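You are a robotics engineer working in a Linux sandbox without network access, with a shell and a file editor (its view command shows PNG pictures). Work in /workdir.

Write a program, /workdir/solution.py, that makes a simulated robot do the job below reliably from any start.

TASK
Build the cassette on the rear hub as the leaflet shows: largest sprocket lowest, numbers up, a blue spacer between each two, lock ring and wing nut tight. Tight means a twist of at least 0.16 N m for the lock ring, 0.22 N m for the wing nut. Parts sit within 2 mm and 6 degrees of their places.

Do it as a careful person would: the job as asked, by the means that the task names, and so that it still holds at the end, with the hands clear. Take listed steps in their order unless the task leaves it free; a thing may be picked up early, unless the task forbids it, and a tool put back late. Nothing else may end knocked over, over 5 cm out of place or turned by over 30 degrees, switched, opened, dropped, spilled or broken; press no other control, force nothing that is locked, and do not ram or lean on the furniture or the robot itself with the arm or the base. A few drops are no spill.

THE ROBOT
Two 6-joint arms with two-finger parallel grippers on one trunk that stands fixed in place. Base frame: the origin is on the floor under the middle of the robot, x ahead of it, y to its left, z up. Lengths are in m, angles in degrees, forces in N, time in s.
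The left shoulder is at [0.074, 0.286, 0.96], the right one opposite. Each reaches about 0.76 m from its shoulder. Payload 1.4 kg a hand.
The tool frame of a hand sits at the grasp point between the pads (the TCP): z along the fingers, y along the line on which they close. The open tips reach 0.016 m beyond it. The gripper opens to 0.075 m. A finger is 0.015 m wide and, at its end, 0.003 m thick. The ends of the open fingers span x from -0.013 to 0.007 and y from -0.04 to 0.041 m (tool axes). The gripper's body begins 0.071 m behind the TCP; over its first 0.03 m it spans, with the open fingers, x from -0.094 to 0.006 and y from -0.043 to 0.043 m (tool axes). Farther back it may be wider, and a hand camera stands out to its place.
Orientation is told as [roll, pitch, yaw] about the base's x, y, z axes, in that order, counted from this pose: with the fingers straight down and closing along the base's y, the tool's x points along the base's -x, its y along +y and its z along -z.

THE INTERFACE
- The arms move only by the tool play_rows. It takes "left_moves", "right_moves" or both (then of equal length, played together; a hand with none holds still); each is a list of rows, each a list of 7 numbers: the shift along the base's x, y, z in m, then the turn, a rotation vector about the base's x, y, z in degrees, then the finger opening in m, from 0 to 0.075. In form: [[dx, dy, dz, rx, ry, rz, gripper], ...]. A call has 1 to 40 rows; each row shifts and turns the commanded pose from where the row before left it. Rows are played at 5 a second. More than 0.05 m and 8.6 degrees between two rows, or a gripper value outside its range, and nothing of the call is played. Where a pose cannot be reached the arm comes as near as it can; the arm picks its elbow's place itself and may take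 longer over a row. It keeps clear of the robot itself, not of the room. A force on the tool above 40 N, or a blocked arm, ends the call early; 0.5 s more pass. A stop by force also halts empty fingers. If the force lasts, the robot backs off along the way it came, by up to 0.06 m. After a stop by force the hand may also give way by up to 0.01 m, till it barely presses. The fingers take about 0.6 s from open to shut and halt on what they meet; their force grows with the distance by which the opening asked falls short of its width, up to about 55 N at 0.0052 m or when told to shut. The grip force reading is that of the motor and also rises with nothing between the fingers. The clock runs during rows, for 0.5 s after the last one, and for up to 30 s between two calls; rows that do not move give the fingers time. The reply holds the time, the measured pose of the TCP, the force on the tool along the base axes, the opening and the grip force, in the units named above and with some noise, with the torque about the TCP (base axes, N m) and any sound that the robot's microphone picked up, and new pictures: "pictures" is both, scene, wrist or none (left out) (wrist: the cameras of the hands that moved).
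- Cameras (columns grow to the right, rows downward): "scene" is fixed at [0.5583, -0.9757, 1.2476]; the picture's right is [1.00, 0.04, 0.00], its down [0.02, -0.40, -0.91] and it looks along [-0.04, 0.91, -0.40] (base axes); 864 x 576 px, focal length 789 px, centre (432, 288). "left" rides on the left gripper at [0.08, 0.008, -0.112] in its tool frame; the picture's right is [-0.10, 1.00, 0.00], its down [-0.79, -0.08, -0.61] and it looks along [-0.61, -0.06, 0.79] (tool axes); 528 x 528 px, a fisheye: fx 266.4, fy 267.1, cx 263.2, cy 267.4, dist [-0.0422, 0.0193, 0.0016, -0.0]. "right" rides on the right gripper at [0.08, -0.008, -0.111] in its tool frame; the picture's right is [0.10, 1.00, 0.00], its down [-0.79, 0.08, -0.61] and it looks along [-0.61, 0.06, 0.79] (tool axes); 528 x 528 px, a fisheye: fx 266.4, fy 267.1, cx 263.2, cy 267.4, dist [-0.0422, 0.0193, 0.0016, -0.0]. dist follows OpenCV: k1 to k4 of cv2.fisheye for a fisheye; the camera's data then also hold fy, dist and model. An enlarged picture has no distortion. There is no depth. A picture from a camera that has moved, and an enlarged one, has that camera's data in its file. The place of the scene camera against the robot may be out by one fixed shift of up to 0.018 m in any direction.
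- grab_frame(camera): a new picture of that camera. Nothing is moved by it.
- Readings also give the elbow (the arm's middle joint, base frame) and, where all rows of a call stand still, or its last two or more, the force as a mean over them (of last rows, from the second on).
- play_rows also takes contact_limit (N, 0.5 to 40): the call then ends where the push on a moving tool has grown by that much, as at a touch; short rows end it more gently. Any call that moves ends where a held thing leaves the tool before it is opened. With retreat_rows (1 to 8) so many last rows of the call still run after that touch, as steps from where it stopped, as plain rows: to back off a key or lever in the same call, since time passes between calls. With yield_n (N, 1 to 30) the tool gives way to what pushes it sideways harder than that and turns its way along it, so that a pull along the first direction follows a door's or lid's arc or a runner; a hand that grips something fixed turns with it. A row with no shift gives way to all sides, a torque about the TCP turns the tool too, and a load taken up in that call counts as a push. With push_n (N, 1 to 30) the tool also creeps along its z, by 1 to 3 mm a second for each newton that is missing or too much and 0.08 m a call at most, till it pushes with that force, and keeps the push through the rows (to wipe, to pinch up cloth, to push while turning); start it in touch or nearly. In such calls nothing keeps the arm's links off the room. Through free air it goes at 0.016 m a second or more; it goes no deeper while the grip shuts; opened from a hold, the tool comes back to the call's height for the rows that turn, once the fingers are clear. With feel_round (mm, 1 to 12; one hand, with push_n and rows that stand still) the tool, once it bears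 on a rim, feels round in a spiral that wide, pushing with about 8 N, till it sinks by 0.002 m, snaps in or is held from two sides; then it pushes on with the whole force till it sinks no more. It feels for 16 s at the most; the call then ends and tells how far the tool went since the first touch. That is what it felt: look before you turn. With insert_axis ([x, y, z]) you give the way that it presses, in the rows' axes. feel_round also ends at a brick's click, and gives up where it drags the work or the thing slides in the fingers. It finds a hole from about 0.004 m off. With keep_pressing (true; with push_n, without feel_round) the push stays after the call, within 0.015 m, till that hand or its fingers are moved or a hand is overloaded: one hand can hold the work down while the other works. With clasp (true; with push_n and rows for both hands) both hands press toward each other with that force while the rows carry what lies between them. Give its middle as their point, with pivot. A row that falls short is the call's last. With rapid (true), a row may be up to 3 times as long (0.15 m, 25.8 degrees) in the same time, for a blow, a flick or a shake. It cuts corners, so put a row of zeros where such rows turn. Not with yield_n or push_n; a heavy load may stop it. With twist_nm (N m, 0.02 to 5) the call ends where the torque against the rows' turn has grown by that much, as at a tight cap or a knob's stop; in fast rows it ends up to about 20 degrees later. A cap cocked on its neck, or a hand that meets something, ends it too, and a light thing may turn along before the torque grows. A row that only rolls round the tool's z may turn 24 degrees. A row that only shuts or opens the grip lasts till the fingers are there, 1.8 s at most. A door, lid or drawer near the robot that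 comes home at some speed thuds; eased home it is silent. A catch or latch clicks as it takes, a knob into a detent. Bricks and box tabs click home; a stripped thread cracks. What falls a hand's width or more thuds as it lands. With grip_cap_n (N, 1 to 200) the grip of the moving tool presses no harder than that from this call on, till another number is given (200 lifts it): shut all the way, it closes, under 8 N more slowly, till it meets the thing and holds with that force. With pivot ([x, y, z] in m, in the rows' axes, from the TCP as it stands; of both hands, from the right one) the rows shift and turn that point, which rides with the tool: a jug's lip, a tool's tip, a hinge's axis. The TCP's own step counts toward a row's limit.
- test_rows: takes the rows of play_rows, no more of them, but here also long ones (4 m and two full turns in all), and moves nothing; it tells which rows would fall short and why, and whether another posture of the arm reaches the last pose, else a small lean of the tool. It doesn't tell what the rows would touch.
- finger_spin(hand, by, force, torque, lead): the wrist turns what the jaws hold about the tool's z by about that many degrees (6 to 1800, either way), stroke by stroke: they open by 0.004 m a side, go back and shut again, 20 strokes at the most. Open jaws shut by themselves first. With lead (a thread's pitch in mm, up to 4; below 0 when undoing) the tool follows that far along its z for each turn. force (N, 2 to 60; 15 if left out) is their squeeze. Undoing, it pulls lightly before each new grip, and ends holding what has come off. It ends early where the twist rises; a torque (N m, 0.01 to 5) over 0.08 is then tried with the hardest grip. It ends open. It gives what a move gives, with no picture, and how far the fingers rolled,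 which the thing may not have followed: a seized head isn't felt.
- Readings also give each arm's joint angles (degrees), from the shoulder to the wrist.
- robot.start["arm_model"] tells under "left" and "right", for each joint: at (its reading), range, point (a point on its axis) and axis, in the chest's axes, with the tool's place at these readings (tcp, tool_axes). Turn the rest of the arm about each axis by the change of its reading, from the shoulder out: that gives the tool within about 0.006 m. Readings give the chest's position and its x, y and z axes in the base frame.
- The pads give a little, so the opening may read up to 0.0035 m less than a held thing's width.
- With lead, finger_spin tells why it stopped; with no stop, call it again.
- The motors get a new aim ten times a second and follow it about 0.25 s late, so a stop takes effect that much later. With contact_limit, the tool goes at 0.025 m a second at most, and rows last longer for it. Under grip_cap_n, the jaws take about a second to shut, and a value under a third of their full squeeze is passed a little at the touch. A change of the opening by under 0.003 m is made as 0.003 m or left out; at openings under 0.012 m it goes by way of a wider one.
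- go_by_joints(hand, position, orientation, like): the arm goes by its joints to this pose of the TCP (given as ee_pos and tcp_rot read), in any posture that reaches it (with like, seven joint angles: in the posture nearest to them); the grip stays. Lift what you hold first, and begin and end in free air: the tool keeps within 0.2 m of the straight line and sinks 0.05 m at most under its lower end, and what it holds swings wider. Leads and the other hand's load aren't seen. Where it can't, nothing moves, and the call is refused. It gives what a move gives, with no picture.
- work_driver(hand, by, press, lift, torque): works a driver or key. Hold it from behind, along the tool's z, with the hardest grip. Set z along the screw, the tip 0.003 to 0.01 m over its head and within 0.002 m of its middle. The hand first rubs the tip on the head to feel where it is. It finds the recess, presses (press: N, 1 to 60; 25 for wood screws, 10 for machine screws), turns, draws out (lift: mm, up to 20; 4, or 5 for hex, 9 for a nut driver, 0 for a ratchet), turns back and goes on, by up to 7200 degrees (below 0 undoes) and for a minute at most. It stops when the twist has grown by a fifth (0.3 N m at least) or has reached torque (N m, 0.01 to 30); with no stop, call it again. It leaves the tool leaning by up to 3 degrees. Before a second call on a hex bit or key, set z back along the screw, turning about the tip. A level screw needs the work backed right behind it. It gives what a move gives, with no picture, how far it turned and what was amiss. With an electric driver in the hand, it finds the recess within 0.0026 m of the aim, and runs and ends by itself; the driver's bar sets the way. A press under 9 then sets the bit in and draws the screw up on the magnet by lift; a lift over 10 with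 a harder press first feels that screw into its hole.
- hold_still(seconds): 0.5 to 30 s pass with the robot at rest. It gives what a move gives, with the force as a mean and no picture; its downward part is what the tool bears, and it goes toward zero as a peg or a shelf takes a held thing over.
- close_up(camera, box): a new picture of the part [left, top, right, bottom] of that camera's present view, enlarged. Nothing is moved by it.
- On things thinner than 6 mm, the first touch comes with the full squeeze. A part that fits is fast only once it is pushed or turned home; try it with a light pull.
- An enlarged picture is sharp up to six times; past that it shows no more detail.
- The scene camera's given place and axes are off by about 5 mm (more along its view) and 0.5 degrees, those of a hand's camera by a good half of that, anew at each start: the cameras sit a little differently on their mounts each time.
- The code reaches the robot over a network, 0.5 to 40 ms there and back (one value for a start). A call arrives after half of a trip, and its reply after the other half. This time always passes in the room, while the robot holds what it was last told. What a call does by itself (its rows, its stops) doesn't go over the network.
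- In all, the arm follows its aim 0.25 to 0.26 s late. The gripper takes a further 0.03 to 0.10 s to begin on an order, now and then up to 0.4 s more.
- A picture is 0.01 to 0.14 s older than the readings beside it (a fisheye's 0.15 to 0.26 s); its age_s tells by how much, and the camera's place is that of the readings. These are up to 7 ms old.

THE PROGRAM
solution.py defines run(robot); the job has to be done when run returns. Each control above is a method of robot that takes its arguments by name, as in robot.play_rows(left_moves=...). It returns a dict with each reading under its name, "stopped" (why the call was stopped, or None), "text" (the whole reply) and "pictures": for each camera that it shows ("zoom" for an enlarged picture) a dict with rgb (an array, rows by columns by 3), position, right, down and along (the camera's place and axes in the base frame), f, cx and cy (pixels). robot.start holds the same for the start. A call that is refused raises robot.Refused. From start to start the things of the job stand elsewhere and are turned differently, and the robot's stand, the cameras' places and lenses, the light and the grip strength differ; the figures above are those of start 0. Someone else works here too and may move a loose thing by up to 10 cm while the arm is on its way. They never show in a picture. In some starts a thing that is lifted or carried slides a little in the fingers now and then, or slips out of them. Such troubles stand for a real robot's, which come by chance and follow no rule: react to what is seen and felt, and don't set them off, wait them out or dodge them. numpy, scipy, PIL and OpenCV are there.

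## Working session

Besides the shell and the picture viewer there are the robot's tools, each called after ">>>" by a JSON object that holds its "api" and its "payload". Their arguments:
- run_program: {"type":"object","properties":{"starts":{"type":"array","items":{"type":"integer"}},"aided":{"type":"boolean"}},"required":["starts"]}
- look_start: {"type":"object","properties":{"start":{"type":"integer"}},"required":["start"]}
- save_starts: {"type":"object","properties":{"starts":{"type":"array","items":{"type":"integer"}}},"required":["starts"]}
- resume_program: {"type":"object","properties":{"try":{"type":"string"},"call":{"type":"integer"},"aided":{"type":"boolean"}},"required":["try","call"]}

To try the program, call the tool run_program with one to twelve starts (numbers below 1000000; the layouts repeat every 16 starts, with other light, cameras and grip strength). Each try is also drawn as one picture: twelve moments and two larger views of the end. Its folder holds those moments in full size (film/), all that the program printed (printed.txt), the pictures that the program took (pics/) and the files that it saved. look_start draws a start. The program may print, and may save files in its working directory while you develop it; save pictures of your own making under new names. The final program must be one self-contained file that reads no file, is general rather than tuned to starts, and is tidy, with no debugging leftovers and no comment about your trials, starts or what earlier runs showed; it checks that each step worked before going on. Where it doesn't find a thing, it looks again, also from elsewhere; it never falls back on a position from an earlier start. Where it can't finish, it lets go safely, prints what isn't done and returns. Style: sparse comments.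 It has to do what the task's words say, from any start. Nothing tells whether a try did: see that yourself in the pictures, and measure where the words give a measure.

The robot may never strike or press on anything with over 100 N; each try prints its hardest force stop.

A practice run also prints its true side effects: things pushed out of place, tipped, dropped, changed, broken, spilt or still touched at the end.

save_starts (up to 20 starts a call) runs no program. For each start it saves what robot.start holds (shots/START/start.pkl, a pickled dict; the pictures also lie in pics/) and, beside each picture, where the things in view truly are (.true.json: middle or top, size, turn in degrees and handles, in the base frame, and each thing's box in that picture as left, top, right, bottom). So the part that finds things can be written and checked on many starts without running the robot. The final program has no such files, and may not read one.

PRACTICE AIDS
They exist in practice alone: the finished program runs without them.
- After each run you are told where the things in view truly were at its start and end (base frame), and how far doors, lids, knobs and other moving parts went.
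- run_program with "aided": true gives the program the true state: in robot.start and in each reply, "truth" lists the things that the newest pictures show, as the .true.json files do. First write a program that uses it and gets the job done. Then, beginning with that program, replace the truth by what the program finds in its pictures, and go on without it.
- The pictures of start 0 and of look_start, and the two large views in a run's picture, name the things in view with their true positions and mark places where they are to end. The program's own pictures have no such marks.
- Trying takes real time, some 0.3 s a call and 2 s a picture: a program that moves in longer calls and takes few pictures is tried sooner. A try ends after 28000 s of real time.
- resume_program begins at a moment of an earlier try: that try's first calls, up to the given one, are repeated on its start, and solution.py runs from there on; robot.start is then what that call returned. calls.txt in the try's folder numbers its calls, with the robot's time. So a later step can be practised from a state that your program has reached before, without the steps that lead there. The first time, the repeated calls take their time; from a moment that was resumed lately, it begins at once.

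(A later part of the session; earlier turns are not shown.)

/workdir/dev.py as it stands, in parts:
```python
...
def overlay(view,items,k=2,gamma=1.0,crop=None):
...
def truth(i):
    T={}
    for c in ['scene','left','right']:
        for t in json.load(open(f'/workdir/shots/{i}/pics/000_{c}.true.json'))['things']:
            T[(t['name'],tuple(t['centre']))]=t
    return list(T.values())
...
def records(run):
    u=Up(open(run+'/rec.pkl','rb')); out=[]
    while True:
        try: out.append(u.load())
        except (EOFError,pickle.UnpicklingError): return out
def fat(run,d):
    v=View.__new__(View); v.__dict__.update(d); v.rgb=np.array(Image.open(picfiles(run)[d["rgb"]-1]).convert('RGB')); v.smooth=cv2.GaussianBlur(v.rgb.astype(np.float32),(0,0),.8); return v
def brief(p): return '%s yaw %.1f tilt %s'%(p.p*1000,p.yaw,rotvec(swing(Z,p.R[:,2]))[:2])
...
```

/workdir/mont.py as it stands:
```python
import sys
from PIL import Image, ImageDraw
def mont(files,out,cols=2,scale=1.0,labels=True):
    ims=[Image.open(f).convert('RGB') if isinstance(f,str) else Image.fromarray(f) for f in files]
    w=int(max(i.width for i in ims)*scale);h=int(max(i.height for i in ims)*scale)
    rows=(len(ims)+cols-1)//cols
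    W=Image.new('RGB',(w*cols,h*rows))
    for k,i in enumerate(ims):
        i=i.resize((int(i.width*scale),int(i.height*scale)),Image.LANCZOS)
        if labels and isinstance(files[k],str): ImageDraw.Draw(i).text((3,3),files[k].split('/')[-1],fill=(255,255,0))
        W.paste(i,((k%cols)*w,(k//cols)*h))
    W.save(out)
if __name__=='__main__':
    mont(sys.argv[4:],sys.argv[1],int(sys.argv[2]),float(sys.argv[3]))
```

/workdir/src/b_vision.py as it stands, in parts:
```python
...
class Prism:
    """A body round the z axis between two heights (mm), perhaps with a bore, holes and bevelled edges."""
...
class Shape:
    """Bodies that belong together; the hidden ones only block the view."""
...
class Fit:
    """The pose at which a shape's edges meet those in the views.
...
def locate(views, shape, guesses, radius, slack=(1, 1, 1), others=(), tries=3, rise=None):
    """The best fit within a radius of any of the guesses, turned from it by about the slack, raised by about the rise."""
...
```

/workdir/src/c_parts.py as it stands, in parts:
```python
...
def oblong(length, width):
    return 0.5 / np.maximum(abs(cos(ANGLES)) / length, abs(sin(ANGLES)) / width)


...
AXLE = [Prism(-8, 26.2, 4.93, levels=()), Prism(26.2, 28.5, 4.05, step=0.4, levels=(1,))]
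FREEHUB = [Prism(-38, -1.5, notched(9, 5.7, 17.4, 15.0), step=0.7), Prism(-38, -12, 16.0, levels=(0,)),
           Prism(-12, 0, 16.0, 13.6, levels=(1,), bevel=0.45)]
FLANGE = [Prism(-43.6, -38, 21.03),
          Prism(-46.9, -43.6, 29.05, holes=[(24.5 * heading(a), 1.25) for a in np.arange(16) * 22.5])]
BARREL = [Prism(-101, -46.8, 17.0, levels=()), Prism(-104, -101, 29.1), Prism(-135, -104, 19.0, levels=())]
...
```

```bash
cd /workdir && cat src/a_kin.py src/b_vision.py
```

```text
"""Builds the cassette on the rear hub. Lengths are in metres, angles in degrees."""
import itertools

import cv2
import numpy as np
from scipy.spatial import ConvexHull
from scipy.spatial.distance import cdist

MM = 0.001
X, Y, Z = np.eye(3)
HANDS = ("left", "right")
OTHER = {"left": "right", "right": "left"}
SIDE = {"left": 1.0, "right": -1.0}


class Failed(Exception):
    """A step did not work."""


# ---------------------------------------------------------------- geometry

def norm(v):
    return float(np.linalg.norm(v))


def unit(v):
    return v / (np.linalg.norm(v, axis=-1, keepdims=True) + 1e-12)


def sin(a):
    return np.sin(np.radians(a))


def cos(a):
    return np.cos(np.radians(a))


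def atan(y, x):
    return np.degrees(np.arctan2(y, x))


def wrap(a, period=360.0):
    return (a + period / 2) % period - period / 2


def heading(a):
    return np.stack([cos(a), sin(a), 0.0 * np.asarray(a)], -1)


def azimuth(v):
    return atan(v[1], v[0])


def rot(v):
    return cv2.Rodrigues(np.radians(np.asarray(v, float)))[0]


def rotvec(m):
    v = np.array([m[2, 1] - m[1, 2], m[0, 2] - m[2, 0], m[1, 0] - m[0, 1]]) / 2
    angle = atan(norm(v), (np.trace(m) - 1) / 2)
    return unit(v) * angle if angle < 170 else np.degrees(cv2.Rodrigues(m)[0].ravel())


def swing(a, b):
    """The shortest turn that brings direction a to direction b."""
    c = np.cross(a, b)
    return rot(unit(c) * atan(norm(c), a @ b))


class Pose:
    def __init__(self, p=(0.0, 0.0, 0.0), R=None):
        self.p = np.array(p, float)
        self.R = np.eye(3) if R is None else np.array(R, float)

    def __matmul__(self, other):
        if isinstance(other, Pose):
            return Pose(self.p + self.R @ other.p, self.R @ other.R)
        return np.asarray(other) @ self.R.T + self.p

    @property
    def inv(self):
        return Pose(-self.R.T @ self.p, self.R.T)

    @property
    def yaw(self):
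        return azimuth(swing(self.R[:, 2], Z) @ self.R[:, 0])

    @property
    def tilt(self):
        return atan(norm(self.R[:2, 2]), self.R[2, 2])

    def shifted(self, d):
        return Pose(self.p + d, self.R)

    def turned(self, v, about=None):
        m = rot(v)
        about = self.p if about is None else about
        return Pose(about + m @ (self.p - about), m @ self.R)


def flat(p, yaw=0.0):
    return Pose(p, rot(Z * yaw))


RING = heading(np.arange(0, 360, 45))
DOWN = np.diag([-1.0, 1.0, -1.0])


def attitude(bearing, lean, roll=0.0):
    """Tool axes: fingers leaning forward from straight down, toward a bearing."""
    return rot(Z * bearing) @ rot(-Y * lean) @ DOWN @ rot(Z * roll)


# ---------------------------------------------------------------- the arm's joints

UPPER, FORE, FORE_RISE, LINK, SHOULDER_OUT = 0.264, 0.2523, 13.76, 0.074, 0.02
WRIST = np.array([-0.044, 0.0, -0.1663])
LOW = np.array([-140.0, -88, 14, -88, -80, -118])
HIGH = np.array([140.0, 118, 175, 88, 80, 118])
STIFFNESS = np.array([80.0, 80, 80, 30, 12, 12])


def forward(base, q):
    """TCP pose, and the shoulder, elbow and two wrist points."""
    out, fore, pitch = heading(q[0]), FORE_RISE + 90 - q[1] - q[2], q[1] + q[2] + q[3] - 90
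    shoulder = base + SHOULDER_OUT * out
    elbow = shoulder + UPPER * (sin(q[1]) * out + cos(q[1]) * Z)
    bend = elbow + FORE * (cos(fore) * out + sin(fore) * Z)
    wrist = bend + LINK * (cos(pitch) * out - sin(pitch) * Z)
    R = attitude(q[0], 90 - pitch) @ rot(-X * q[4]) @ rot(Z * q[5])
    return Pose(wrist - R @ WRIST, R), np.array([shoulder, elbow, bend, wrist])


def inverse(base, pose):
    """Joint angles for a TCP pose, and how many degrees they have to spare."""
    w = pose @ WRIST - base
    bearing = azimuth(w)
    out, along = heading(bearing), pose.R[:, 2]
    pitch = atan(-along[2], along @ out)
    r = norm(w[:2]) - SHOULDER_OUT - LINK * cos(pitch)
    h = w[2] + LINK * sin(pitch)
    c = (r * r + h * h - UPPER ** 2 - FORE ** 2) / (2 * UPPER * FORE)
    knee = np.degrees(np.arccos(np.clip(c, -1, 1)))
    lift = atan(r, h) - atan(FORE * sin(knee), UPPER + FORE * cos(knee))
    m = attitude(bearing, 90 - pitch).T @ pose.R
    q = np.array([bearing, lift, knee + FORE_RISE, pitch - lift - knee - FORE_RISE + 90,
                  atan(m[1, 2], m[2, 2]), atan(-m[0, 1], m[0, 0])])
    return q, min((q - LOW).min(), (HIGH - q).min(), (knee - 20) / 2 - 200 * max(0, c - 1))


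def bent(base, pose, force, at):
    """Where to send the TCP so that, held at this pose, it exerts this force at a point."""
    q, at = inverse(base, pose)[0], pose.inv @ at
    levers = np.array([forward(base, q + d)[0] @ at - forward(base, q - d)[0] @ at for d in np.eye(6)]) / np.radians(2)
    return forward(base, q + np.degrees(levers @ force / STIFFNESS))[0]


# ---------------------------------------------------------------- pictures

class View:
    """A picture and the pose of its camera."""

    def __init__(self, picture, pose):
        self.rgb, self.pose = picture["rgb"], pose
        self.smooth = cv2.GaussianBlur(self.rgb.astype(np.float32), (0, 0), 0.8)
        self.focal = np.array([picture["f"], picture.get("fy", picture["f"])])
        self.centre = np.array([picture["cx"], picture["cy"]])
        self.dist = picture["dist"] if picture.get("model") == "fisheye" else None

    def project(self, points):
        d = self.pose.inv @ points
        if self.dist is None:
            scale = 1 / np.maximum(d[..., 2], MM)
        else:
            r = np.hypot(d[..., 0], d[..., 1]) + 1e-12
            t = np.arctan2(r, d[..., 2])
            scale = t * np.polyval([*self.dist[::-1], 1], t * t) / r
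        return d[..., :2] * scale[..., None] * self.focal + self.centre

    def shows(self, px, margin=2):
        size = np.array(self.rgb.shape[1::-1])
        return ((px > margin) & (px < size - 1 - margin)).all(-1)

    def pixel_size(self, point):
        across = self.pose.R[:, 0] if self.dist is None else unit(np.cross(point - self.pose.p, self.pose.R[:, 1]))
        return MM / norm(self.project(point + MM * across) - self.project(point))

    def grain(self, shrink):
        """Edge direction as a doubled angle, of length near 1 where there is a clear edge."""
        image = cv2.resize(np.sqrt(self.rgb.astype(np.float32)) * 16, None, fx=shrink, fy=shrink,
                           interpolation=cv2.INTER_AREA)
        gx, gy = (cv2.Sobel(image, -1, k, 1 - k) / 8 for k in (1, 0))
        field = np.dstack([(gx * gx - gy * gy).sum(2), (2 * gx * gy).sum(2)])
        return cv2.GaussianBlur(field / ((gx * gx + gy * gy).sum(2, keepdims=True) + 60), (0, 0), 0.8)


def overhead(view, centre, half, pixel=0.7 * MM):
    """The view as a camera in the same place would give it, looking straight down."""
    offsets = np.arange(-half, half, pixel)
    px = view.project(centre + offsets[None, :, None] * X - offsets[:, None, None] * Y)
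    foot = (view.pose.p - centre) / pixel
    return View({"rgb": sample(view.rgb, px), "f": foot[2], "cx": half / pixel + foot[0], "cy": half / pixel - foot[1]},
                Pose(view.pose.p, np.diag([1.0, -1.0, -1.0])))


def camera_pose(picture):
    axes = np.array([picture["right"], picture["down"], picture["along"]], float).T
    u, _, vt = np.linalg.svd(axes)
    return Pose(picture["position"], u @ vt)


def sample(image, px):
    px = px.astype(np.float32)
    return cv2.remap(image, px[..., 0], px[..., 1], cv2.INTER_LINEAR, borderMode=cv2.BORDER_REPLICATE)


# ---------------------------------------------------------------- shapes

ANGLES = np.arange(0, 360, 0.25)


class Outline:
    """A closed curve, given by its radius (mm) at each of ANGLES."""

    def __init__(self, radius, step=1.0):
        self.radius = (radius + 0 * ANGLES) * MM
        curve = heading(ANGLES) * self.radius[:, None]
        curve = np.vstack([curve, curve[:1]])
        run = np.r_[0, np.linalg.norm(np.diff(curve, axis=0), axis=1).cumsum()]
        at = np.linspace(0, run[-1], int(run[-1] / (step * MM)), endpoint=False)
        before, self.points, after = (
            np.stack([np.interp(at + d, run, c, period=run[-1]) for c in curve.T], -1)
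            for d in (-0.4 * MM, 0, 0.4 * MM))
        self.out = unit(np.cross(after - before, Z))
        smooth = np.linalg.norm(after - before, axis=1) > 0.75 * MM
        self.points, self.out = self.points[smooth], self.out[smooth]

    def beyond(self, points):
        """How far the points lie outside, radially."""
        k = np.rint(atan(points[..., 1], points[..., 0]) * 4).astype(int) % len(ANGLES)
        return np.hypot(points[..., 0], points[..., 1]) - self.radius[k]


class Prism:
    """A body round the z axis between two heights (mm), perhaps with a bore, holes and bevelled edges."""

    def __init__(self, low, high, rim, bore=None, holes=(), step=1.0, levels=(0, 1), bevel=0.0):
        self.low, self.high, self.levels, self.bevel = low * MM, high * MM, levels, bevel * MM
        self.rim = Outline(rim, step)
        self.bore = None if bore is None else Outline(bore, min(step, 0.7))
        self.radius = self.rim.radius.max()
        self.holes = [(np.array(at) * MM, Outline(r, step)) for at, r in holes]

    def hides(self, points, eye):
        ray = eye - points
        rise = np.where(abs(ray[:, 2]) < 1e-9, 1e-9, ray[:, 2])
        skin = 0.1 * MM + self.bevel
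        t = np.sort([(self.low + skin - points[:, 2]) / rise, (self.high - skin - points[:, 2]) / rise], 0)
        run = (ray[:, :2] ** 2).sum(1) + 1e-12
        middle, half = -(points[:, :2] * ray[:, :2]).sum(1) / run, self.radius / np.sqrt(run)
        first = np.maximum.reduce([t[0], middle - half, 0 * run])
        last = np.minimum.reduce([t[1], middle + half, 1 + 0 * run])
        way = points + np.linspace(first, last, 13)[..., None] * ray
        solid = self.rim.beyond(way) < -0.1 * MM
        if self.bore is not None:
            solid &= self.bore.beyond(way) > 0.1 * MM
        return solid.any(0) & (first < last)

    def edges(self, eye):
        """Edge points, their directions, and the way out of the body where it ends there."""
        curves = [(self.rim.points, self.rim.out)] + [(at + h.points, -h.out) for at, h in self.holes]
        if self.bore is not None:
            curves.append((self.bore.points, -self.bore.out))
        points, out = (np.vstack(c) for c in zip(*curves))
        along, facing = np.cross(Z, out), ((eye - points) * out).sum(1) > 0
        found = [np.zeros((0, 9))]
        for level in self.levels:
            z, up = (self.low, self.high)[level], 2 * level - 1
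            face = (eye[2] - z) * up > 0
            keep = facing | face
            way = np.where((facing != face)[:, None], unit(out + up * Z), 0)
            on_wall = (facing != face) & ((((eye - points - z * Z) * way).sum(1) > 0) == face)
            inset = np.where(on_wall[:, None], up * Z, out) * self.bevel
            found.append(np.hstack([points + z * Z - inset, along, way])[keep])
        if self.high - self.low > 4 * MM:
            rim = heading(ANGLES) * self.rim.radius[:, None]
            side = wrap(atan(eye[1] - rim[:, 1], eye[0] - rim[:, 0]) - azimuth(eye))
            heights = np.arange(self.low + MM, self.high - 0.9 * MM, 0.7 * MM)[:, None]
            for k in (side.argmin(), side.argmax()):
                found.append(np.r_[rim[k], Z, unit(rim[k])] + heights * np.r_[Z, np.zeros(6)])
        return np.vstack(found)


class Block:
    """A convex body with these corners (mm); only its outline is looked for."""

    def __init__(self, corners, step=0.5):
        hull = ConvexHull(np.array(list(corners)) * MM)
        self.planes, rows, faces = hull.equations, [], []
        for face, neighbours in enumerate(hull.neighbors):
            for k, other in enumerate(neighbours):
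                a, b = hull.points[np.delete(hull.simplices[face], k)]
                pair = self.planes[[face, other], :3]
                if other > face and pair[0] @ pair[1] < 0.9999:
                    for t in np.arange(0.4 * MM, norm(b - a) - 0.3 * MM, step * MM):
                        rows.append(np.r_[a + t * unit(b - a), unit(b - a), unit(pair.sum(0))])
                        faces.append((face, other))
        self.rows, self.faces = np.array(rows), np.array(faces)
        self.radius = np.hypot(*hull.points[:, :2].T).max()
        self.points = np.vstack([hull.points, self.rows[::round(12 / step), :3]])

    def hides(self, points, eye):
        here = points @ self.planes[:, :3].T + self.planes[:, 3] + 0.1 * MM
        rate = (eye - points) @ self.planes[:, :3].T + 1e-12
        t = -here / rate
        return np.where(rate < 0, t, 0).max(1).clip(0) < np.where(rate > 0, t, 1).min(1).clip(None, 1)

    def edges(self, eye):
        front = (self.planes @ np.r_[eye, 1] > 0)[self.faces]
        return self.rows[front[:, 0] != front[:, 1]]


class Placed:
    """A body at a pose within a shape."""

    def __init__(self, body, pose):
        self.body, self.pose, self.back, self.radius = body, pose, pose.inv, body.radius

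    def hides(self, points, eye):
        return self.body.hides(self.back @ points, self.back @ eye)

    def edges(self, eye):
        e = self.body.edges(self.back @ eye)
        return np.hstack([self.pose @ e[:, :3], e[:, 3:6] @ self.pose.R.T, e[:, 6:] @ self.pose.R.T])


class Shape:
    """Bodies that belong together; the hidden ones only block the view."""

    def __init__(self, bodies, hidden=()):
        self.bodies, self.solids = bodies, [*bodies, *hidden]
        self.radius = max(body.radius for body in bodies)

    def hides(self, points, eye):
        hidden = np.zeros(len(points), bool)
        for body in self.solids:
            hidden[~hidden] = body.hides(points[~hidden], eye)
        return hidden

    def edges(self, view, pose, others=()):
        """What the view should show: points in the shape's frame, pixels, normals, which are outline."""
        eye = pose.inv @ view.pose.p
        e = np.vstack([body.edges(eye) for body in self.bodies])
        e = e[view.shows(view.project(pose @ e[:, :3]))]
        e = e[~self.hides(e[:, :3], eye)]
        for shape, at in others:
            e = e[~shape.hides(at.inv @ pose @ e[:, :3], at.inv @ view.pose.p)]
        px = view.project(pose @ e[:, :3])
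        along, out = (view.project(pose @ (e[:, :3] + 0.1 * MM * e[:, k:k + 3])) - px for k in (3, 6))
        normal = unit(along[:, ::-1] * [1, -1])
        side = (normal * out).sum(1)
        return e[:, :3], px, normal * np.where(side < 0, -1, 1)[:, None], abs(side) > 1e-9


# ---------------------------------------------------------------- fitting shapes to pictures

def correlate(field, px, normal):
    """How well the edges match the field, for each shift."""
    low = np.floor(px.min(0)).astype(int)
    at = np.rint(px - low).astype(int)
    template = np.zeros((*(at.max(0) + 1)[::-1], 2), np.float32)
    doubled = np.stack([normal[:, 0] ** 2 - normal[:, 1] ** 2, 2 * normal[:, 0] * normal[:, 1]], -1)
    np.add.at(template, (at[:, 1], at[:, 0]), doubled / len(px))
    return cv2.matchTemplate(field, template, cv2.TM_CCORR)


def summits(score, count, apart):
    """The highest points of a map, as (value, pixel)."""
    score = score.copy()
    for _ in range(count):
        _, best, _, at = cv2.minMaxLoc(score)
        cv2.circle(score, at, int(apart), -1, -1)
        yield best, np.array(at)


def search(view, shape, guesses, radius, others=(), count=1):
    """Slides each guess across the view; gives (match, pose) where they match best, the best first."""
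    size = view.pixel_size(guesses[0].p)
    shrink = min(1.0, size / (0.45 * MM))
    reach, field = int(radius / size * shrink) + 2, view.grain(shrink)
    field = np.pad(field, ((reach + 2, reach + 2),) * 2 + ((0, 0),))
    found = []
    for guess in guesses:
        _, px, normal, _ = shape.edges(view, guess, others)
        if len(px) < 20:
            continue
        px = (px + 0.5) * shrink - 0.5
        low, high = np.floor(px.min(0)).astype(int) + 2, np.rint(px.max(0)).astype(int) + 2 * reach + 3
        score = correlate(field[low[1]:high[1], low[0]:high[0]], px, normal)
        across = view.pose.R.T[:2] * MM
        gain = view.project(guess.p + across) - view.project(guess.p)
        for best, at in summits(score, count, shape.radius / size * shrink):
            found.append((best, guess.shifted(np.linalg.solve(gain.T, (at - reach) / shrink) @ across)))
    return sorted(found, key=lambda f: -f[0])


def edge_peaks(image, px, normal, span):
    """Along each normal: the offsets of the edges met, and their strength."""
    steps = np.arange(-span - 1, span + 1.1, 0.5)
    line = px[:, None] + steps[:, None] * normal[:, None]
    along = normal[:, None, ::-1] * [1, -1]
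    across = sample(image, line + 0.5 * normal[:, None]) - sample(image, line - 0.5 * normal[:, None])
    slant = sample(image, line + 0.5 * along) - sample(image, line - 0.5 * along)
    s = np.linalg.norm(across, axis=2)
    before, here, after = s[:, :-2], s[:, 1:-1], s[:, 2:]
    peak = (here > before) & (here >= after) & (np.linalg.norm(slant, axis=2)[:, 1:-1] < 0.5 * here)
    offset = steps[1:-1] + 0.25 * (before - after) / np.minimum(before + after - 2 * here, -1e-6)
    return np.where(peak, offset, 0), np.where(peak, here ** 2 / (here ** 2 + 40), 0)


def agreement(view, shape, pose, others=()):
    """How well the shape's edges meet those in the view, as it stands."""
    _, px, normal, _ = shape.edges(view, pose, others)
    if not len(px):
        return 0.0
    offset, strength = edge_peaks(view.smooth, px, normal, 3)
    return (strength / (1 + (offset / 1.2) ** 2)).max(1).mean()


class Fit:
    """The pose at which a shape's edges meet those in the views.

    loose: how far the guess may be out, in m along and in degrees about its own axes.
    score: the share of the edges that were found. doubt: the covariance of the position.
    """

    def __init__(self, views, shape, guess, loose, others=(), spans=(8, 5, 3, 2, 2), start=None):
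        self.pose, self.score, self.doubt = start or guess, 0.0, np.eye(3)
        self.guess, self.prior, self.swell = guess, np.diag(1 / np.r_[loose, 0.5] ** 2), 0.0
        for span in spans:
            edges = [shape.edges(view, self.pose, others) for view in views]
            if min(len(e[0]) for e in edges) < 12:
                self.score = 0.0
                return
            peaks = [edge_peaks(view.smooth, e[1], e[2], span) for view, e in zip(views, edges)]
            offset, strength = (np.vstack(p) for p in zip(*peaks))
            outline = np.hstack([e[3] for e in edges])
            for width in (0.6 * span, 0.45 * span, 0.35 * span):
                self.step(views, edges, offset, strength, outline, width)

    def step(self, views, edges, offset, strength, outline, width):
        def shown(pose):
            return np.hstack([((v.project(pose @ p) - px) * n).sum(1) for v, (p, px, n, _) in zip(views, edges)])

        def moved(x):
            return self.pose @ Pose(x[:3], rot(x[3:6]))

        now, nudge = shown(self.pose), np.r_[[0.01 * MM] * 3, [0.02] * 3]
        slope = np.stack([(shown(moved(d)) - now) / d.sum() for d in np.diag(nudge)] + [outline], -1)
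        miss = offset - (now + self.swell * outline)[:, None]
        weight = strength / (1 + (miss / width) ** 2) ** 2
        rows, best = np.arange(len(now)), weight.argmax(1)
        miss, weight = miss[rows, best], weight[rows, best] * np.where(outline, 1.0, 0.4)
        close = (abs(miss) < 1.0) * np.minimum(1, 3 * strength[rows, best])
        self.score = float(np.average(close, weights=np.where(outline, 1.0, 0.4)))
        off = self.guess.inv @ self.pose
        weighted = slope.T * weight / (2 * width ** 2)
        info = weighted @ slope + self.prior
        x = np.linalg.solve(info, weighted @ miss - self.prior @ np.r_[off.p, rotvec(off.R), self.swell])
        self.doubt = self.pose.R @ np.linalg.inv(info)[:3, :3] @ self.pose.R.T
        self.pose, self.swell = moved(x), self.swell + x[6]


def locate(views, shape, guesses, radius, slack=(1, 1, 1), others=(), tries=3, rise=None):
    """The best fit within a radius of any of the guesses, turned from it by about the slack, raised by about the rise."""
    ray = guesses[0].p - views[0].pose.p
    pace = max(np.clip(1.2 * MM * norm(ray) / shape.radius, 3 * MM, 10 * MM), len(guesses) * radius / 60)
    depths = np.arange(-int(radius / pace), int(radius / pace) + 1) * pace
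    starts = search(views[0], shape, [g.shifted(unit(ray) * d) for d in depths for g in guesses], radius, others)
    fits = []
    for _, start in starts[:tries] or [(0, guesses[0])]:
        guess = min(guesses, key=lambda g: norm(g.R - start.R))
        fits.append(Fit(views, shape, guess, [radius, radius, rise or radius, *slack], others, start=start))
    return max(fits, key=lambda fit: fit.score)
```

```bash
cd /workdir && cat dev.py show.py lg.sh mk.sh; cat exp/e15.py; ls runs | tail -20
```

```text
"""offline helpers"""
import os,glob,json,pickle,sys,time
import numpy as np, cv2
from PIL import Image
_src=''.join(open(f).read() for f in sorted(glob.glob('/workdir/src/[a-x]_*.py')))
exec(compile(_src,'solution_src','exec'))
from mont import mont
np.set_printoptions(precision=2,suppress=True,linewidth=170)
def loadpic(n):
    n=n.replace('.png','')
    c=pickle.load(open(n+'.pkl','rb')) if os.path.exists(n+'.pkl') else json.load(open(n+'.json'))
    c['rgb']=np.array(Image.open(n+'.png').convert('RGB')); return c
def loadview(n):
    c=loadpic(n); return View(c,camera_pose(c))
def overlay(view,items,k=2,gamma=1.0,crop=None):
    im=(255*(view.rgb/255.)**gamma).astype(np.uint8)
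    im=cv2.resize(im,None,fx=k,fy=k,interpolation=cv2.INTER_CUBIC); al=[]
    for it in items:
        shape,pose=it[:2]; others=it[2] if len(it)>2 else ()
        _,px,n,o=shape.edges(view,pose,others); al.append(px)
        for p,oo in zip(px,o):
            cv2.circle(im,tuple(int(round(x*16)) for x in (p+0.5)*k-0.5),12,(255,0,0) if oo else (0,200,0),-1,cv2.LINE_AA,4)
    if crop and len(np.vstack(al)):
        px=np.vstack(al)*k; c=(px.max(0)+px.min(0))/2; h=np.ptp(px,axis=0).max()*0.58+6
        M=np.array([[crop/2/h,0,crop/2-c[0]*crop/2/h],[0,crop/2/h,crop/2-c[1]*crop/2/h]])
        im=cv2.warpAffine(im,M,(crop,crop),flags=cv2.INTER_AREA)
    return im
def truth(i):
    T={}
    for c in ['scene','left','right']:
        for t in json.load(open(f'/workdir/shots/{i}/pics/000_{c}.true.json'))['things']:
            T[(t['name'],tuple(t['centre']))]=t
    return list(T.values())
def groups(items,sh,span=5,rq=0.5):
    """items: (view,pose[,others]); prints radial/height residual for each circle or silhouette of the model"""
    G={}
    for it in items:
        v,pose=it[:2]
        P,px,n,o=sh.edges(v,pose,it[2] if len(it)>2 else ())
        off,st=edge_peaks(cv2.GaussianBlur(v.rgb.astype(np.float32),(0,0),0.8),px,n,span)
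        b=(st/(1+(off/(.7*span))**2)**2).argmax(1); r=np.arange(len(P)); m=off[r,b]; s=st[r,b]
        gr,gz=[((v.project(pose@(P+MM*d))-px)*n).sum(1) for d in (unit(P*[1,1,0]),Z)]
        lv=np.array(sorted({round(x*1000,2) for bb in sh.bodies if hasattr(bb,'low') for x in (bb.low,bb.high)}))
        for p,*row in zip(P*1000,gr,gz,m,s):
            z=round(p[2],2) if len(lv) and abs(lv-p[2]).min()<1e-3 else 999
            G.setdefault((z,round(np.hypot(*p[:2])/rq)*rq),[]).append(row)
    for k in sorted(G):
        A=np.array(G[k]); ok=A[:,3]>.3
        if len(A)<15*len(items)/4 : continue
        if ok.sum()<10: print(k,'n',len(A),'not seen'); continue
        B=A[ok]; w=np.ones(len(B))
        for _ in range(10):
            x=np.linalg.solve((B[:,:2].T*w)@B[:,:2]+np.eye(2)*3,(B[:,:2].T*w)@B[:,2]); e=B[:,2]-B[:,:2]@x; w=1/(1+(e/.8)**2)**2
        print(k,'n',len(A),'seen %.2f'%(np.sum(abs(e)<1)/len(A)),'dr %.2f dz %.2f'%tuple(x))
class Up(pickle.Unpickler):
    def persistent_load(self,k): return globals()[k[1]] if k[0]=='cls' else k[1]
def records(run):
    u=Up(open(run+'/rec.pkl','rb')); out=[]
    while True:
        try: out.append(u.load())
        except (EOFError,pickle.UnpicklingError): return out
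def fat(run,d):
    v=View.__new__(View); v.__dict__.update(d); v.rgb=np.array(Image.open(picfiles(run)[d["rgb"]-1]).convert('RGB')); v.smooth=cv2.GaussianBlur(v.rgb.astype(np.float32),(0,0),.8); return v
def brief(p): return '%s yaw %.1f tilt %s'%(p.p*1000,p.yaw,rotvec(swing(Z,p.R[:,2]))[:2])
def picfiles(run): return sorted((f for f in glob.glob(run+'/pics/*_zoom.png') if not os.path.basename(f).startswith('000_')),key=lambda f:int(os.path.basename(f).split('_')[0]))
def cells014(st):
    run=f'runs/014_start{st}'; R=records(run); out=[]
    for f in picfiles(run):
        c=json.load(open(f[:-3]+'json'))
        for r in R:
            if abs(c['f']-r['view']['focal'][0])<.01 and abs(c['cx']-r['view']['centre'][0])<.01 and norm(r['view']['pose'].p-c['position'])<.02:
                d=dict(r['view']); d['rgb']=picfiles(run).index(f)+1; out.append((fat(run,d),r['cell'],r['blind']))
    return out
def log(*a): print(*a)
def record(*a,**k): pass
def offline(run,cls=None,name='state.pkl'):
    d=pickle.load(open(run+'/'+name,'rb')); cls=cls or Carrier
    class R: pass
    st=pickle.load(open('/workdir/shots/0/start.pkl','rb')); r=R(); r.start=st; b=cls(r)
    for p,x in zip(b.parts,d['parts']): p.pose=None if x is None else Pose(*x)
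    b.hub=Pose(*d['hub'])
    for n,a in b.arms.items():
        e=d['arms'][n]; a.base=e['base']; a.offset=e['offset']; a.mount=Pose(*e['mount']); a.read=Pose(*e['read']); a.aim=Pose(*e['aim'])
    return b
def rehome(v,hub):
    w=View.__new__(View); w.__dict__.update(v.__dict__); w.pose=hub.inv@v.pose; return w
def polarity(items,sh,span=3):
    """residual (px) against the brightness step along the normal"""
    M=[]
    for it in items:
        v,pose=it[:2]; P,px,n,o=sh.edges(v,pose,it[2] if len(it)>2 else ())
        off,st=edge_peaks(v.smooth,px,n,span); b=(st/(1+(off/2)**2)**2).argmax(1); r=np.arange(len(P)); m=off[r,b]; s=st[r,b]
        a,c=[sample(v.smooth,(px+(m+d)[:,None]*n)[None])[0].mean(1) for d in (-2.5,2.5)]
        M.append(np.c_[m,a,c,o][(s>.6)&(abs(m)<2)])
    M=np.vstack(M); d=np.log((M[:,2]+5)/(M[:,1]+5))
    for lo,hi in ((-9,-1.2),(-1.2,-.6),(-.6,-.2),(.2,.6),(.6,1.2),(1.2,9)):
        k=(d>lo)&(d<hi)&(M[:,3]>0)
        if k.sum()>20: print('  outside/inside log ratio',lo,hi,'n',k.sum(),'median %.2f'%np.median(M[k,0]))
Prism.bevel=0.0

def pics(run,ks,S=500,g=.6,cols=3,flip=True):
    F=picfiles(run); ims=[]
    for k in ks:
        im=(255*(np.array(Image.open(F[k-1 if k>0 else k]).convert('RGB'))/255.)**g).astype(np.uint8)
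        im=cv2.resize((im[::-1,::-1] if flip else im).copy(),(S,S),interpolation=cv2.INTER_AREA); cv2.putText(im,'p%d'%k,(4,16),0,.55,(255,255,0),2); ims.append(im)
    mont(ims,'/tmp/m.png',min(cols,len(ims)),1)
def pairs(run,ks,where='seated'):
    R=[r for r in records(run) if r['tag']=='locate' and r['where'].startswith(where)]; out=[]
    for k in ks:
        a=[r for r in R if r['views'][0]['rgb']==k]; hub=[r for r in a if len(r['shape'].solids)>len(r['shape'].bodies)][-1]; own=[r for r in a if len(r['shape'].solids)==len(r['shape'].bodies)][-1]
        out.append((rehome(fat(run,own['views'][0]),hub['pose']),hub['pose'].inv@own['pose'],[(hub['shape'],Pose())]))
    rays=[unit(p.p-v.pose.p) for v,p,_ in out]; I=[np.eye(3)-np.outer(r,r) for r in rays]; t=np.linalg.solve(sum(I),sum(i@o[1].p for i,o in zip(I,out)))
    print('tri',t*1e3,'scale',[round(norm(t-v.pose.p)/norm(q.p-v.pose.p),3) for v,q,_ in out],'miss %.2f'%(norm(I[0]@(out[0][1].p-t))*1e3))
    return out,Pose(t,out[0][1].R)
"""show.py run [sel] : list locate records; with indices draws overlays to /tmp/m.png"""
from dev import *
run=sys.argv[1]; R=[r for r in records(run) if r['tag']=='locate']
def others(r): return r['k'].get('others',r['a'][2] if len(r['a'])>2 else ())
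sel=[]
for a in sys.argv[2:]:
    if a[0]=='p': lo,hi=(a[1:].split(':')*2)[:2]; sel+=[k for k,r in enumerate(R) if int(lo)<=r['views'][0]['rgb']<=int(hi)]
    elif ':' in a: sel+=list(range(len(R)))[slice(*[int(x) if x else None for x in a.split(':')])]
    elif a[0]=='<': sel+=[k for k,r in enumerate(R) if r['score']<float(a[1:])]
    else: sel.append(int(a)%len(R))
for k in sel or range(len(R)):
    r=R[k]; print(k,'p%d'%r['views'][0]['rgb'],r['where'],'r%.0f'%(r['shape'].radius*1e3),'%.2f'%r['score'],brief(r['pose']))
if sel and not os.environ.get('NOPIC'):
    ims=[]; S=int(os.environ.get('S',400))
    for k in sel:
        r=R[k]
        for d in r['views']:
            im=cv2.resize(overlay(fat(run,d),[(r['shape'],r['pose'],others(r))],2,.7,S if os.environ.get('CROP') else None),(S,S),interpolation=cv2.INTER_AREA); cv2.putText(im,'%d p%d %.2f'%(k,d['rgb'],r['score']),(4,16),0,.55,(255,255,0),2); ims.append(im)
    mont(ims,'/tmp/m.png',min(len(ims),1600//S),1)
#!/bin/sh
# lg.sh run [grep -v pattern]
grep -v -E '^\s+(\^|~|File|[a-z_.]+\(|raise)' runs/$1/log.txt | grep -v -E "${2:-zzzz}" | sed -E 's/ +/ /g; s/\[ /[/g; s/ \]/]/g' | cut -c1-${W:-190}
#!/bin/sh
# mk.sh exp.py [checkpoint files] : build an experiment solution
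cd /workdir; cat src/[a-x]_*.py devhead.py "$1" > solution.py; shift
for f in "$@"; do echo "CK.append('$(base64 -w0 $f)')" >> solution.py; done
python3 -c "import ast;ast.parse(open('solution.py').read())"
def run(robot):
    robot=dev_start(robot); b=restore(Fitter); arm=b.arm; p=b.part
    try:
        z=5.5*MM
        holds=[h for h in rim_holds(p,0)]
        def T(h,z,a=0): return (b.sites['left']@flat(z*Z)@h.tool).turned(Z*a,b.sites['left'].p)
        h=min(holds,key=lambda h:abs(arm.joints(T(h,z))[5]+70)); log(arm.joints(T(h,z)),arm.joints(T(h,z,-140)))
        arm.grip(h.opening); a0=azimuth((T(h,z).R@arm.pose.R.T)[:,0]); yaw=-79.4
        arm.follow([T(h,z,-a0*t) for t in np.linspace(1,0,12)])
        tight=0
        for k in range(16):
            b.held=arm.pose.inv@b.sites['left']@flat(z*Z,yaw); 
            v=arm.close_up(b.sites['left'].p,.03); hub=locate([v],b.stack(),[b.sites['left']],.006,(1,1,1),[arm.blind(),(p.shape,arm.pose@b.held)],tries=5).pose; b.sites['left']=hub
            f=locate([v],p.shape,p.turned(hub@flat(z*Z)),3*MM,(2,2,4),[arm.blind(),(b.stack(),hub)]); r=hub.inv@f.pose; z=r.p[2]; yaw=r.yaw
            log('RING %.2f'%f.score,brief(r),'hubyaw %.1f'%hub.yaw)
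            if tight>1: break
            arm.settle(T(h,z),1.2*MM,1.5*MM); arm.grip(0,20); R0=arm.read.R; t0=arm.torque
            if tight==0:
                ok=arm.trace([T(h,z-a/360*MM,-a) for a in np.arange(7,141,7)],twist_nm=.15)
                turned=rotvec(arm.read.R@R0.T)[2]; log('   turned %.1f'%turned,'w %.1f'%(arm.width*1e3),t0,arm.torque,arm.force)
                if not ok: tight=1
            else:
                tight=2
                for a in range(1,13):
                    arm.trace([T(h,z,-a*1.0)]*2); turned=rotvec(arm.read.R@R0.T)[2]; log('   cmd',a,'turned %.1f'%turned,arm.torque)
            arm.grip(h.opening); arm.follow([T(h,z,turned*t) for t in np.linspace(1,0,12)],1.4)
    except Exception: log(traceback.format_exc())
022_start0
022_start2
022_start7
023_start0
024_start7
025_start0
026_start7
027_start2
028_start7
029_start7
030_start7
031_start2
032_start7
033_start0
034_start7
035_start2
036_start0
036_start2
036_start6
036_start7
```

```bash
cd /workdir && cat > /tmp/f.py <<'E'
from dev import *
for t in truth(0):
    if 'hub' in t['name']: print(t)
for s in (0,2,6,7):
    run=f'runs/036_start{s}'
    R=[r for r in records(run) if r['tag']=='locate' and r['where'].startswith('find_hub')or r['where'].startswith('<listcomp')]
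    for r in R: print(s,[d['rgb'] for d in r['views']],r['where'],'%.2f'%r['score'],brief(r['pose']))
E
python3 - < /tmp/f.py; W=150 ./lg.sh 036_start0 'settle|CK| site ' | tail -40
```

```text
{'name': 'rear hub', 'centre': [0.544, 0.0, 0.829], 'size': [0.13, 0.1, 0.178], 'yaw': -90.0, 'tilt': 0, 'foot_top_z': [0.74, 0.918], 'box': [398, 297, 470, 382]}
0 [62] find_hub<survey 0.98 [544.33 -10.02 901.24] yaw 89.2 tilt [-1.28 -0.6 ]
0 [61, 62] find_hub<survey 0.69 [544.42 -10.14 897.01] yaw 89.5 tilt [-1.19 -0.49]
0 [61, 62] find_hub<survey 0.67 [542.68  -7.95 899.08] yaw -91.4 tilt [-2.42 -1.62]
2 [49] find_hub<survey 0.93 [496.55 198.11 886.79] yaw 88.6 tilt [-0.29  0.85]
2 [48, 49] find_hub<survey 0.75 [492.57 198.59 882.81] yaw 88.8 tilt [-0.38 -0.39]
2 [48, 49] find_hub<survey 0.80 [492.46 198.65 882.95] yaw -91.3 tilt [-0.39 -0.4 ]
6 [70] find_hub<survey 0.89 [581.09 145.14 897.66] yaw -17.9 tilt [ 0.08 -0.18]
6 [69, 70] find_hub<survey 0.68 [578.53 146.51 893.49] yaw -17.6 tilt [-0.14 -0.87]
6 [69, 70] find_hub<survey 0.76 [578.41 146.6  893.66] yaw 162.4 tilt [-0.16 -0.89]
7 [57] find_hub<survey 0.94 [394.32 147.35 894.5 ] yaw 88.2 tilt [-0.15 -0.99]
7 [56, 57] find_hub<survey 0.73 [394.5  147.28 890.15] yaw 88.2 tilt [-0.07 -0.85]
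7 [56, 57] find_hub<survey 0.81 [394.46 147.28 890.21] yaw -91.7 tilt [-0.04 -0.83]
[p62 66.3s] ===== spoke guard left lean 40 yaw 40
[p64 77.8s] close 0.95 [0.47 -0.07 -1.05] yaw -0.0 tilt [0.36 -0.44]
[p65 88.6s] held 0.90 [2.39 2.88 1.] yaw -0.0 tilt [-0.11 0.33] w 51.2 corner [-24.99 34.81 -4.8]
[p66 92.7s] held 0.87 [0.18 -0.14 -0.07] yaw 0.0 tilt [-0.04 0.02] w 51.2 corner [-25.17 34.96 -4.72]
[p66 92.7s] at [-8.38 0. 51.38] yaw 39.1 tilt [1.09 -1.15] [-0.2 1. -0.8]
[p67 96.0s] held 0.89 [-0.12 0.09 0.01] yaw -0.0 tilt [0.03 0.02] w 51.2 corner [-25.04 34.87 -4.75]
[p67 96.0s] at [-6.94 4.03 26.36] yaw 39.4 tilt [-0.01 -0.67] [-0.5 0.7 -0.5]
[p68 106.9s] eye 0.94 0.69 [-3.45 3.18 -10.43] yaw 39.2 tilt [-16.43 -43.54] hub [-2.37 1.75 -0.] [-2.3 -0.1 -1.7]
[p70 120.4s] w 1.2
[p71 121.2s] eye 0.89 0.64 [-3.4 4.07 -10.2] yaw 39.3 tilt [-15.4 -41.71] hub [-2.59 1.5 -0.] [0.2 -0.6 0.4]
[p72 134.7s] eye 0.90 0.72 [2.08 5.16 12.64] yaw 70.0 tilt [-0.09 -0.3] hub [-2.78 1.37 0.] [-2.8 -0.3 0.2]
[p73 145.8s] eye 0.92 0.68 [0.86 1.35 -3.37] yaw 69.7 tilt [0.75 0.53] hub [-2.4 1.79 -0.] [-3.4 -1. 1.7]
[p74 154.7s] eye 0.30 0.55 [3.76 1.81 -5.36] yaw 71.6 tilt [6.22 5.96] hub [-3.29 1.47 0.] [-5.1 -6.7 13.2]
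[p75 154.7s] eye 0.91 0.60 [2.2 0.74 -2.09] yaw 71.3 tilt [6.5 8.04] hub [-3.28 1.47 0.] [-5.1 -6.7 13.2]
[p76 161.4s] eye 0.15 0.43 [-1.07 -2.08 -42.1] yaw 70.0 tilt [-1.81 -0.2] hub [-2.83 1.42 0.] [0.4 -0.1 -0.8]
[p76 161.4s] Traceback (most recent call last):
 r=b.on_axis(b.observe([b.at(p.seat)],5*MM,(3,3,3))); log('SEAT',p.name,brief(r.shifted(-p.seat*Z)))
 ray = unit(pose.p - self.hub_by_readings.inv @ (eye.read @ eye.mount).p)
AttributeError: 'NoneType' object has no attribute 'p'
```

```bash
cd /workdir && cat > /tmp/f.py <<'E'
from dev import *
ims=[]
for s in (0,2,6,7):
    run=f'runs/036_start{s}'
    R=[r for r in records(run) if r['tag']=='locate' and r['where'].startswith('find_hub')]
    r=max(R[1:],key=lambda r:r['score']); V=[fat(run,d) for d in r['views']]
    oth=r['a'][2]
    H=Shape([*AXLE,*FREEHUB,*FLANGE],BARREL)
    f=Fit(V,H,r['pose'],[.012]*3+[3,3,2],oth); print(s,'nofoot %.2f'%f.score,brief(f.pose),np.sqrt(np.diag(f.doubt))*1e3)
    for L,W,T in ((130,100,-135),(130,100,-131),(130,100,-130),(129,99,-130),(128,98,-130)):
        F=Prism(-150,T,oblong(L,W),step=3,levels=(1,))
        g=locate(V,Shape([*AXLE,*FREEHUB,*FLANGE,F],BARREL),[f.pose],.008,(3,3,2),oth); print('   ',L,W,T,'%.2f'%g.score,brief(g.pose))
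    ims.append(overlay(V[1],[(Shape([*AXLE,*FREEHUB,*FLANGE,F],BARREL),g.pose,oth)],2,.7))
mont([cv2.resize(i,(800,800),interpolation=cv2.INTER_AREA) for i in ims],'/tmp/m.png',2,1)
E
python3 - < /tmp/f.py
```

```text
0 nofoot 0.76 [544.4  -10.13 897.09] yaw 89.4 tilt [-1.  -0.4] [0.12 0.16 0.17]
    130 100 -135 0.69 [544.45 -10.17 896.97] yaw 89.4 tilt [-1.19 -0.48]
    130 100 -131 0.77 [544.37 -10.1  897.03] yaw 89.2 tilt [-1.28 -0.62]
    130 100 -130 0.77 [544.49 -10.25 896.97] yaw 89.4 tilt [-0.96 -0.4 ]
    129 99 -130 0.77 [544.12  -9.78 897.43] yaw 89.0 tilt [-1.14 -0.55]
    128 98 -130 0.70 [544.04  -9.7  897.49] yaw 89.5 tilt [-1.3  -0.74]
2 nofoot 0.86 [492.47 198.65 882.97] yaw -91.2 tilt [-0.35 -0.35] [0.13 0.08 0.14]
    130 100 -135 0.80 [492.38 198.7  883.01] yaw -91.2 tilt [-0.44 -0.49]
    130 100 -131 0.87 [492.37 198.7  882.98] yaw -91.2 tilt [-0.49 -0.59]
    130 100 -130 0.85 [492.62 198.54 882.78] yaw -91.3 tilt [-0.33 -0.32]
    129 99 -130 0.86 [492.17 198.84 883.29] yaw -91.2 tilt [-0.43 -0.47]
    128 98 -130 0.83 [492.02 198.95 883.42] yaw -91.4 tilt [-0.59 -0.65]
6 nofoot 0.84 [578.42 146.61 893.66] yaw 162.3 tilt [-0.16 -0.87] [0.12 0.09 0.14]
    130 100 -135 0.76 [578.42 146.6  893.66] yaw 162.4 tilt [-0.16 -0.9 ]
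    130 100 -131 0.82 [578.33 146.68 893.69] yaw 162.4 tilt [-0.32 -1.08]
    130 100 -130 0.83 [578.5  146.54 893.57] yaw 162.4 tilt [-0.13 -0.85]
    129 99 -130 0.83 [578.23 146.76 893.87] yaw 162.2 tilt [-0.28 -0.93]
    128 98 -130 0.78 [578.18 146.78 893.89] yaw 162.4 tilt [-0.3  -1.08]
7 nofoot 0.86 [394.45 147.3  890.26] yaw -91.8 tilt [ 0.02 -0.78] [0.1  0.1  0.13]
    130 100 -135 0.81 [394.48 147.27 890.19] yaw -91.7 tilt [-0.02 -0.82]
    130 100 -131 0.87 [394.31 147.42 890.33] yaw -91.8 tilt [-0.2  -1.01]
    130 100 -130 0.87 [394.54 147.21 890.12] yaw -91.8 tilt [ 0.02 -0.78]
    129 99 -130 0.84 [394.36 147.38 890.4 ] yaw -91.8 tilt [ 0.04 -0.75]
    128 98 -130 0.83 [394.18 147.58 890.56] yaw -91.9 tilt [-0.25 -0.96]
```

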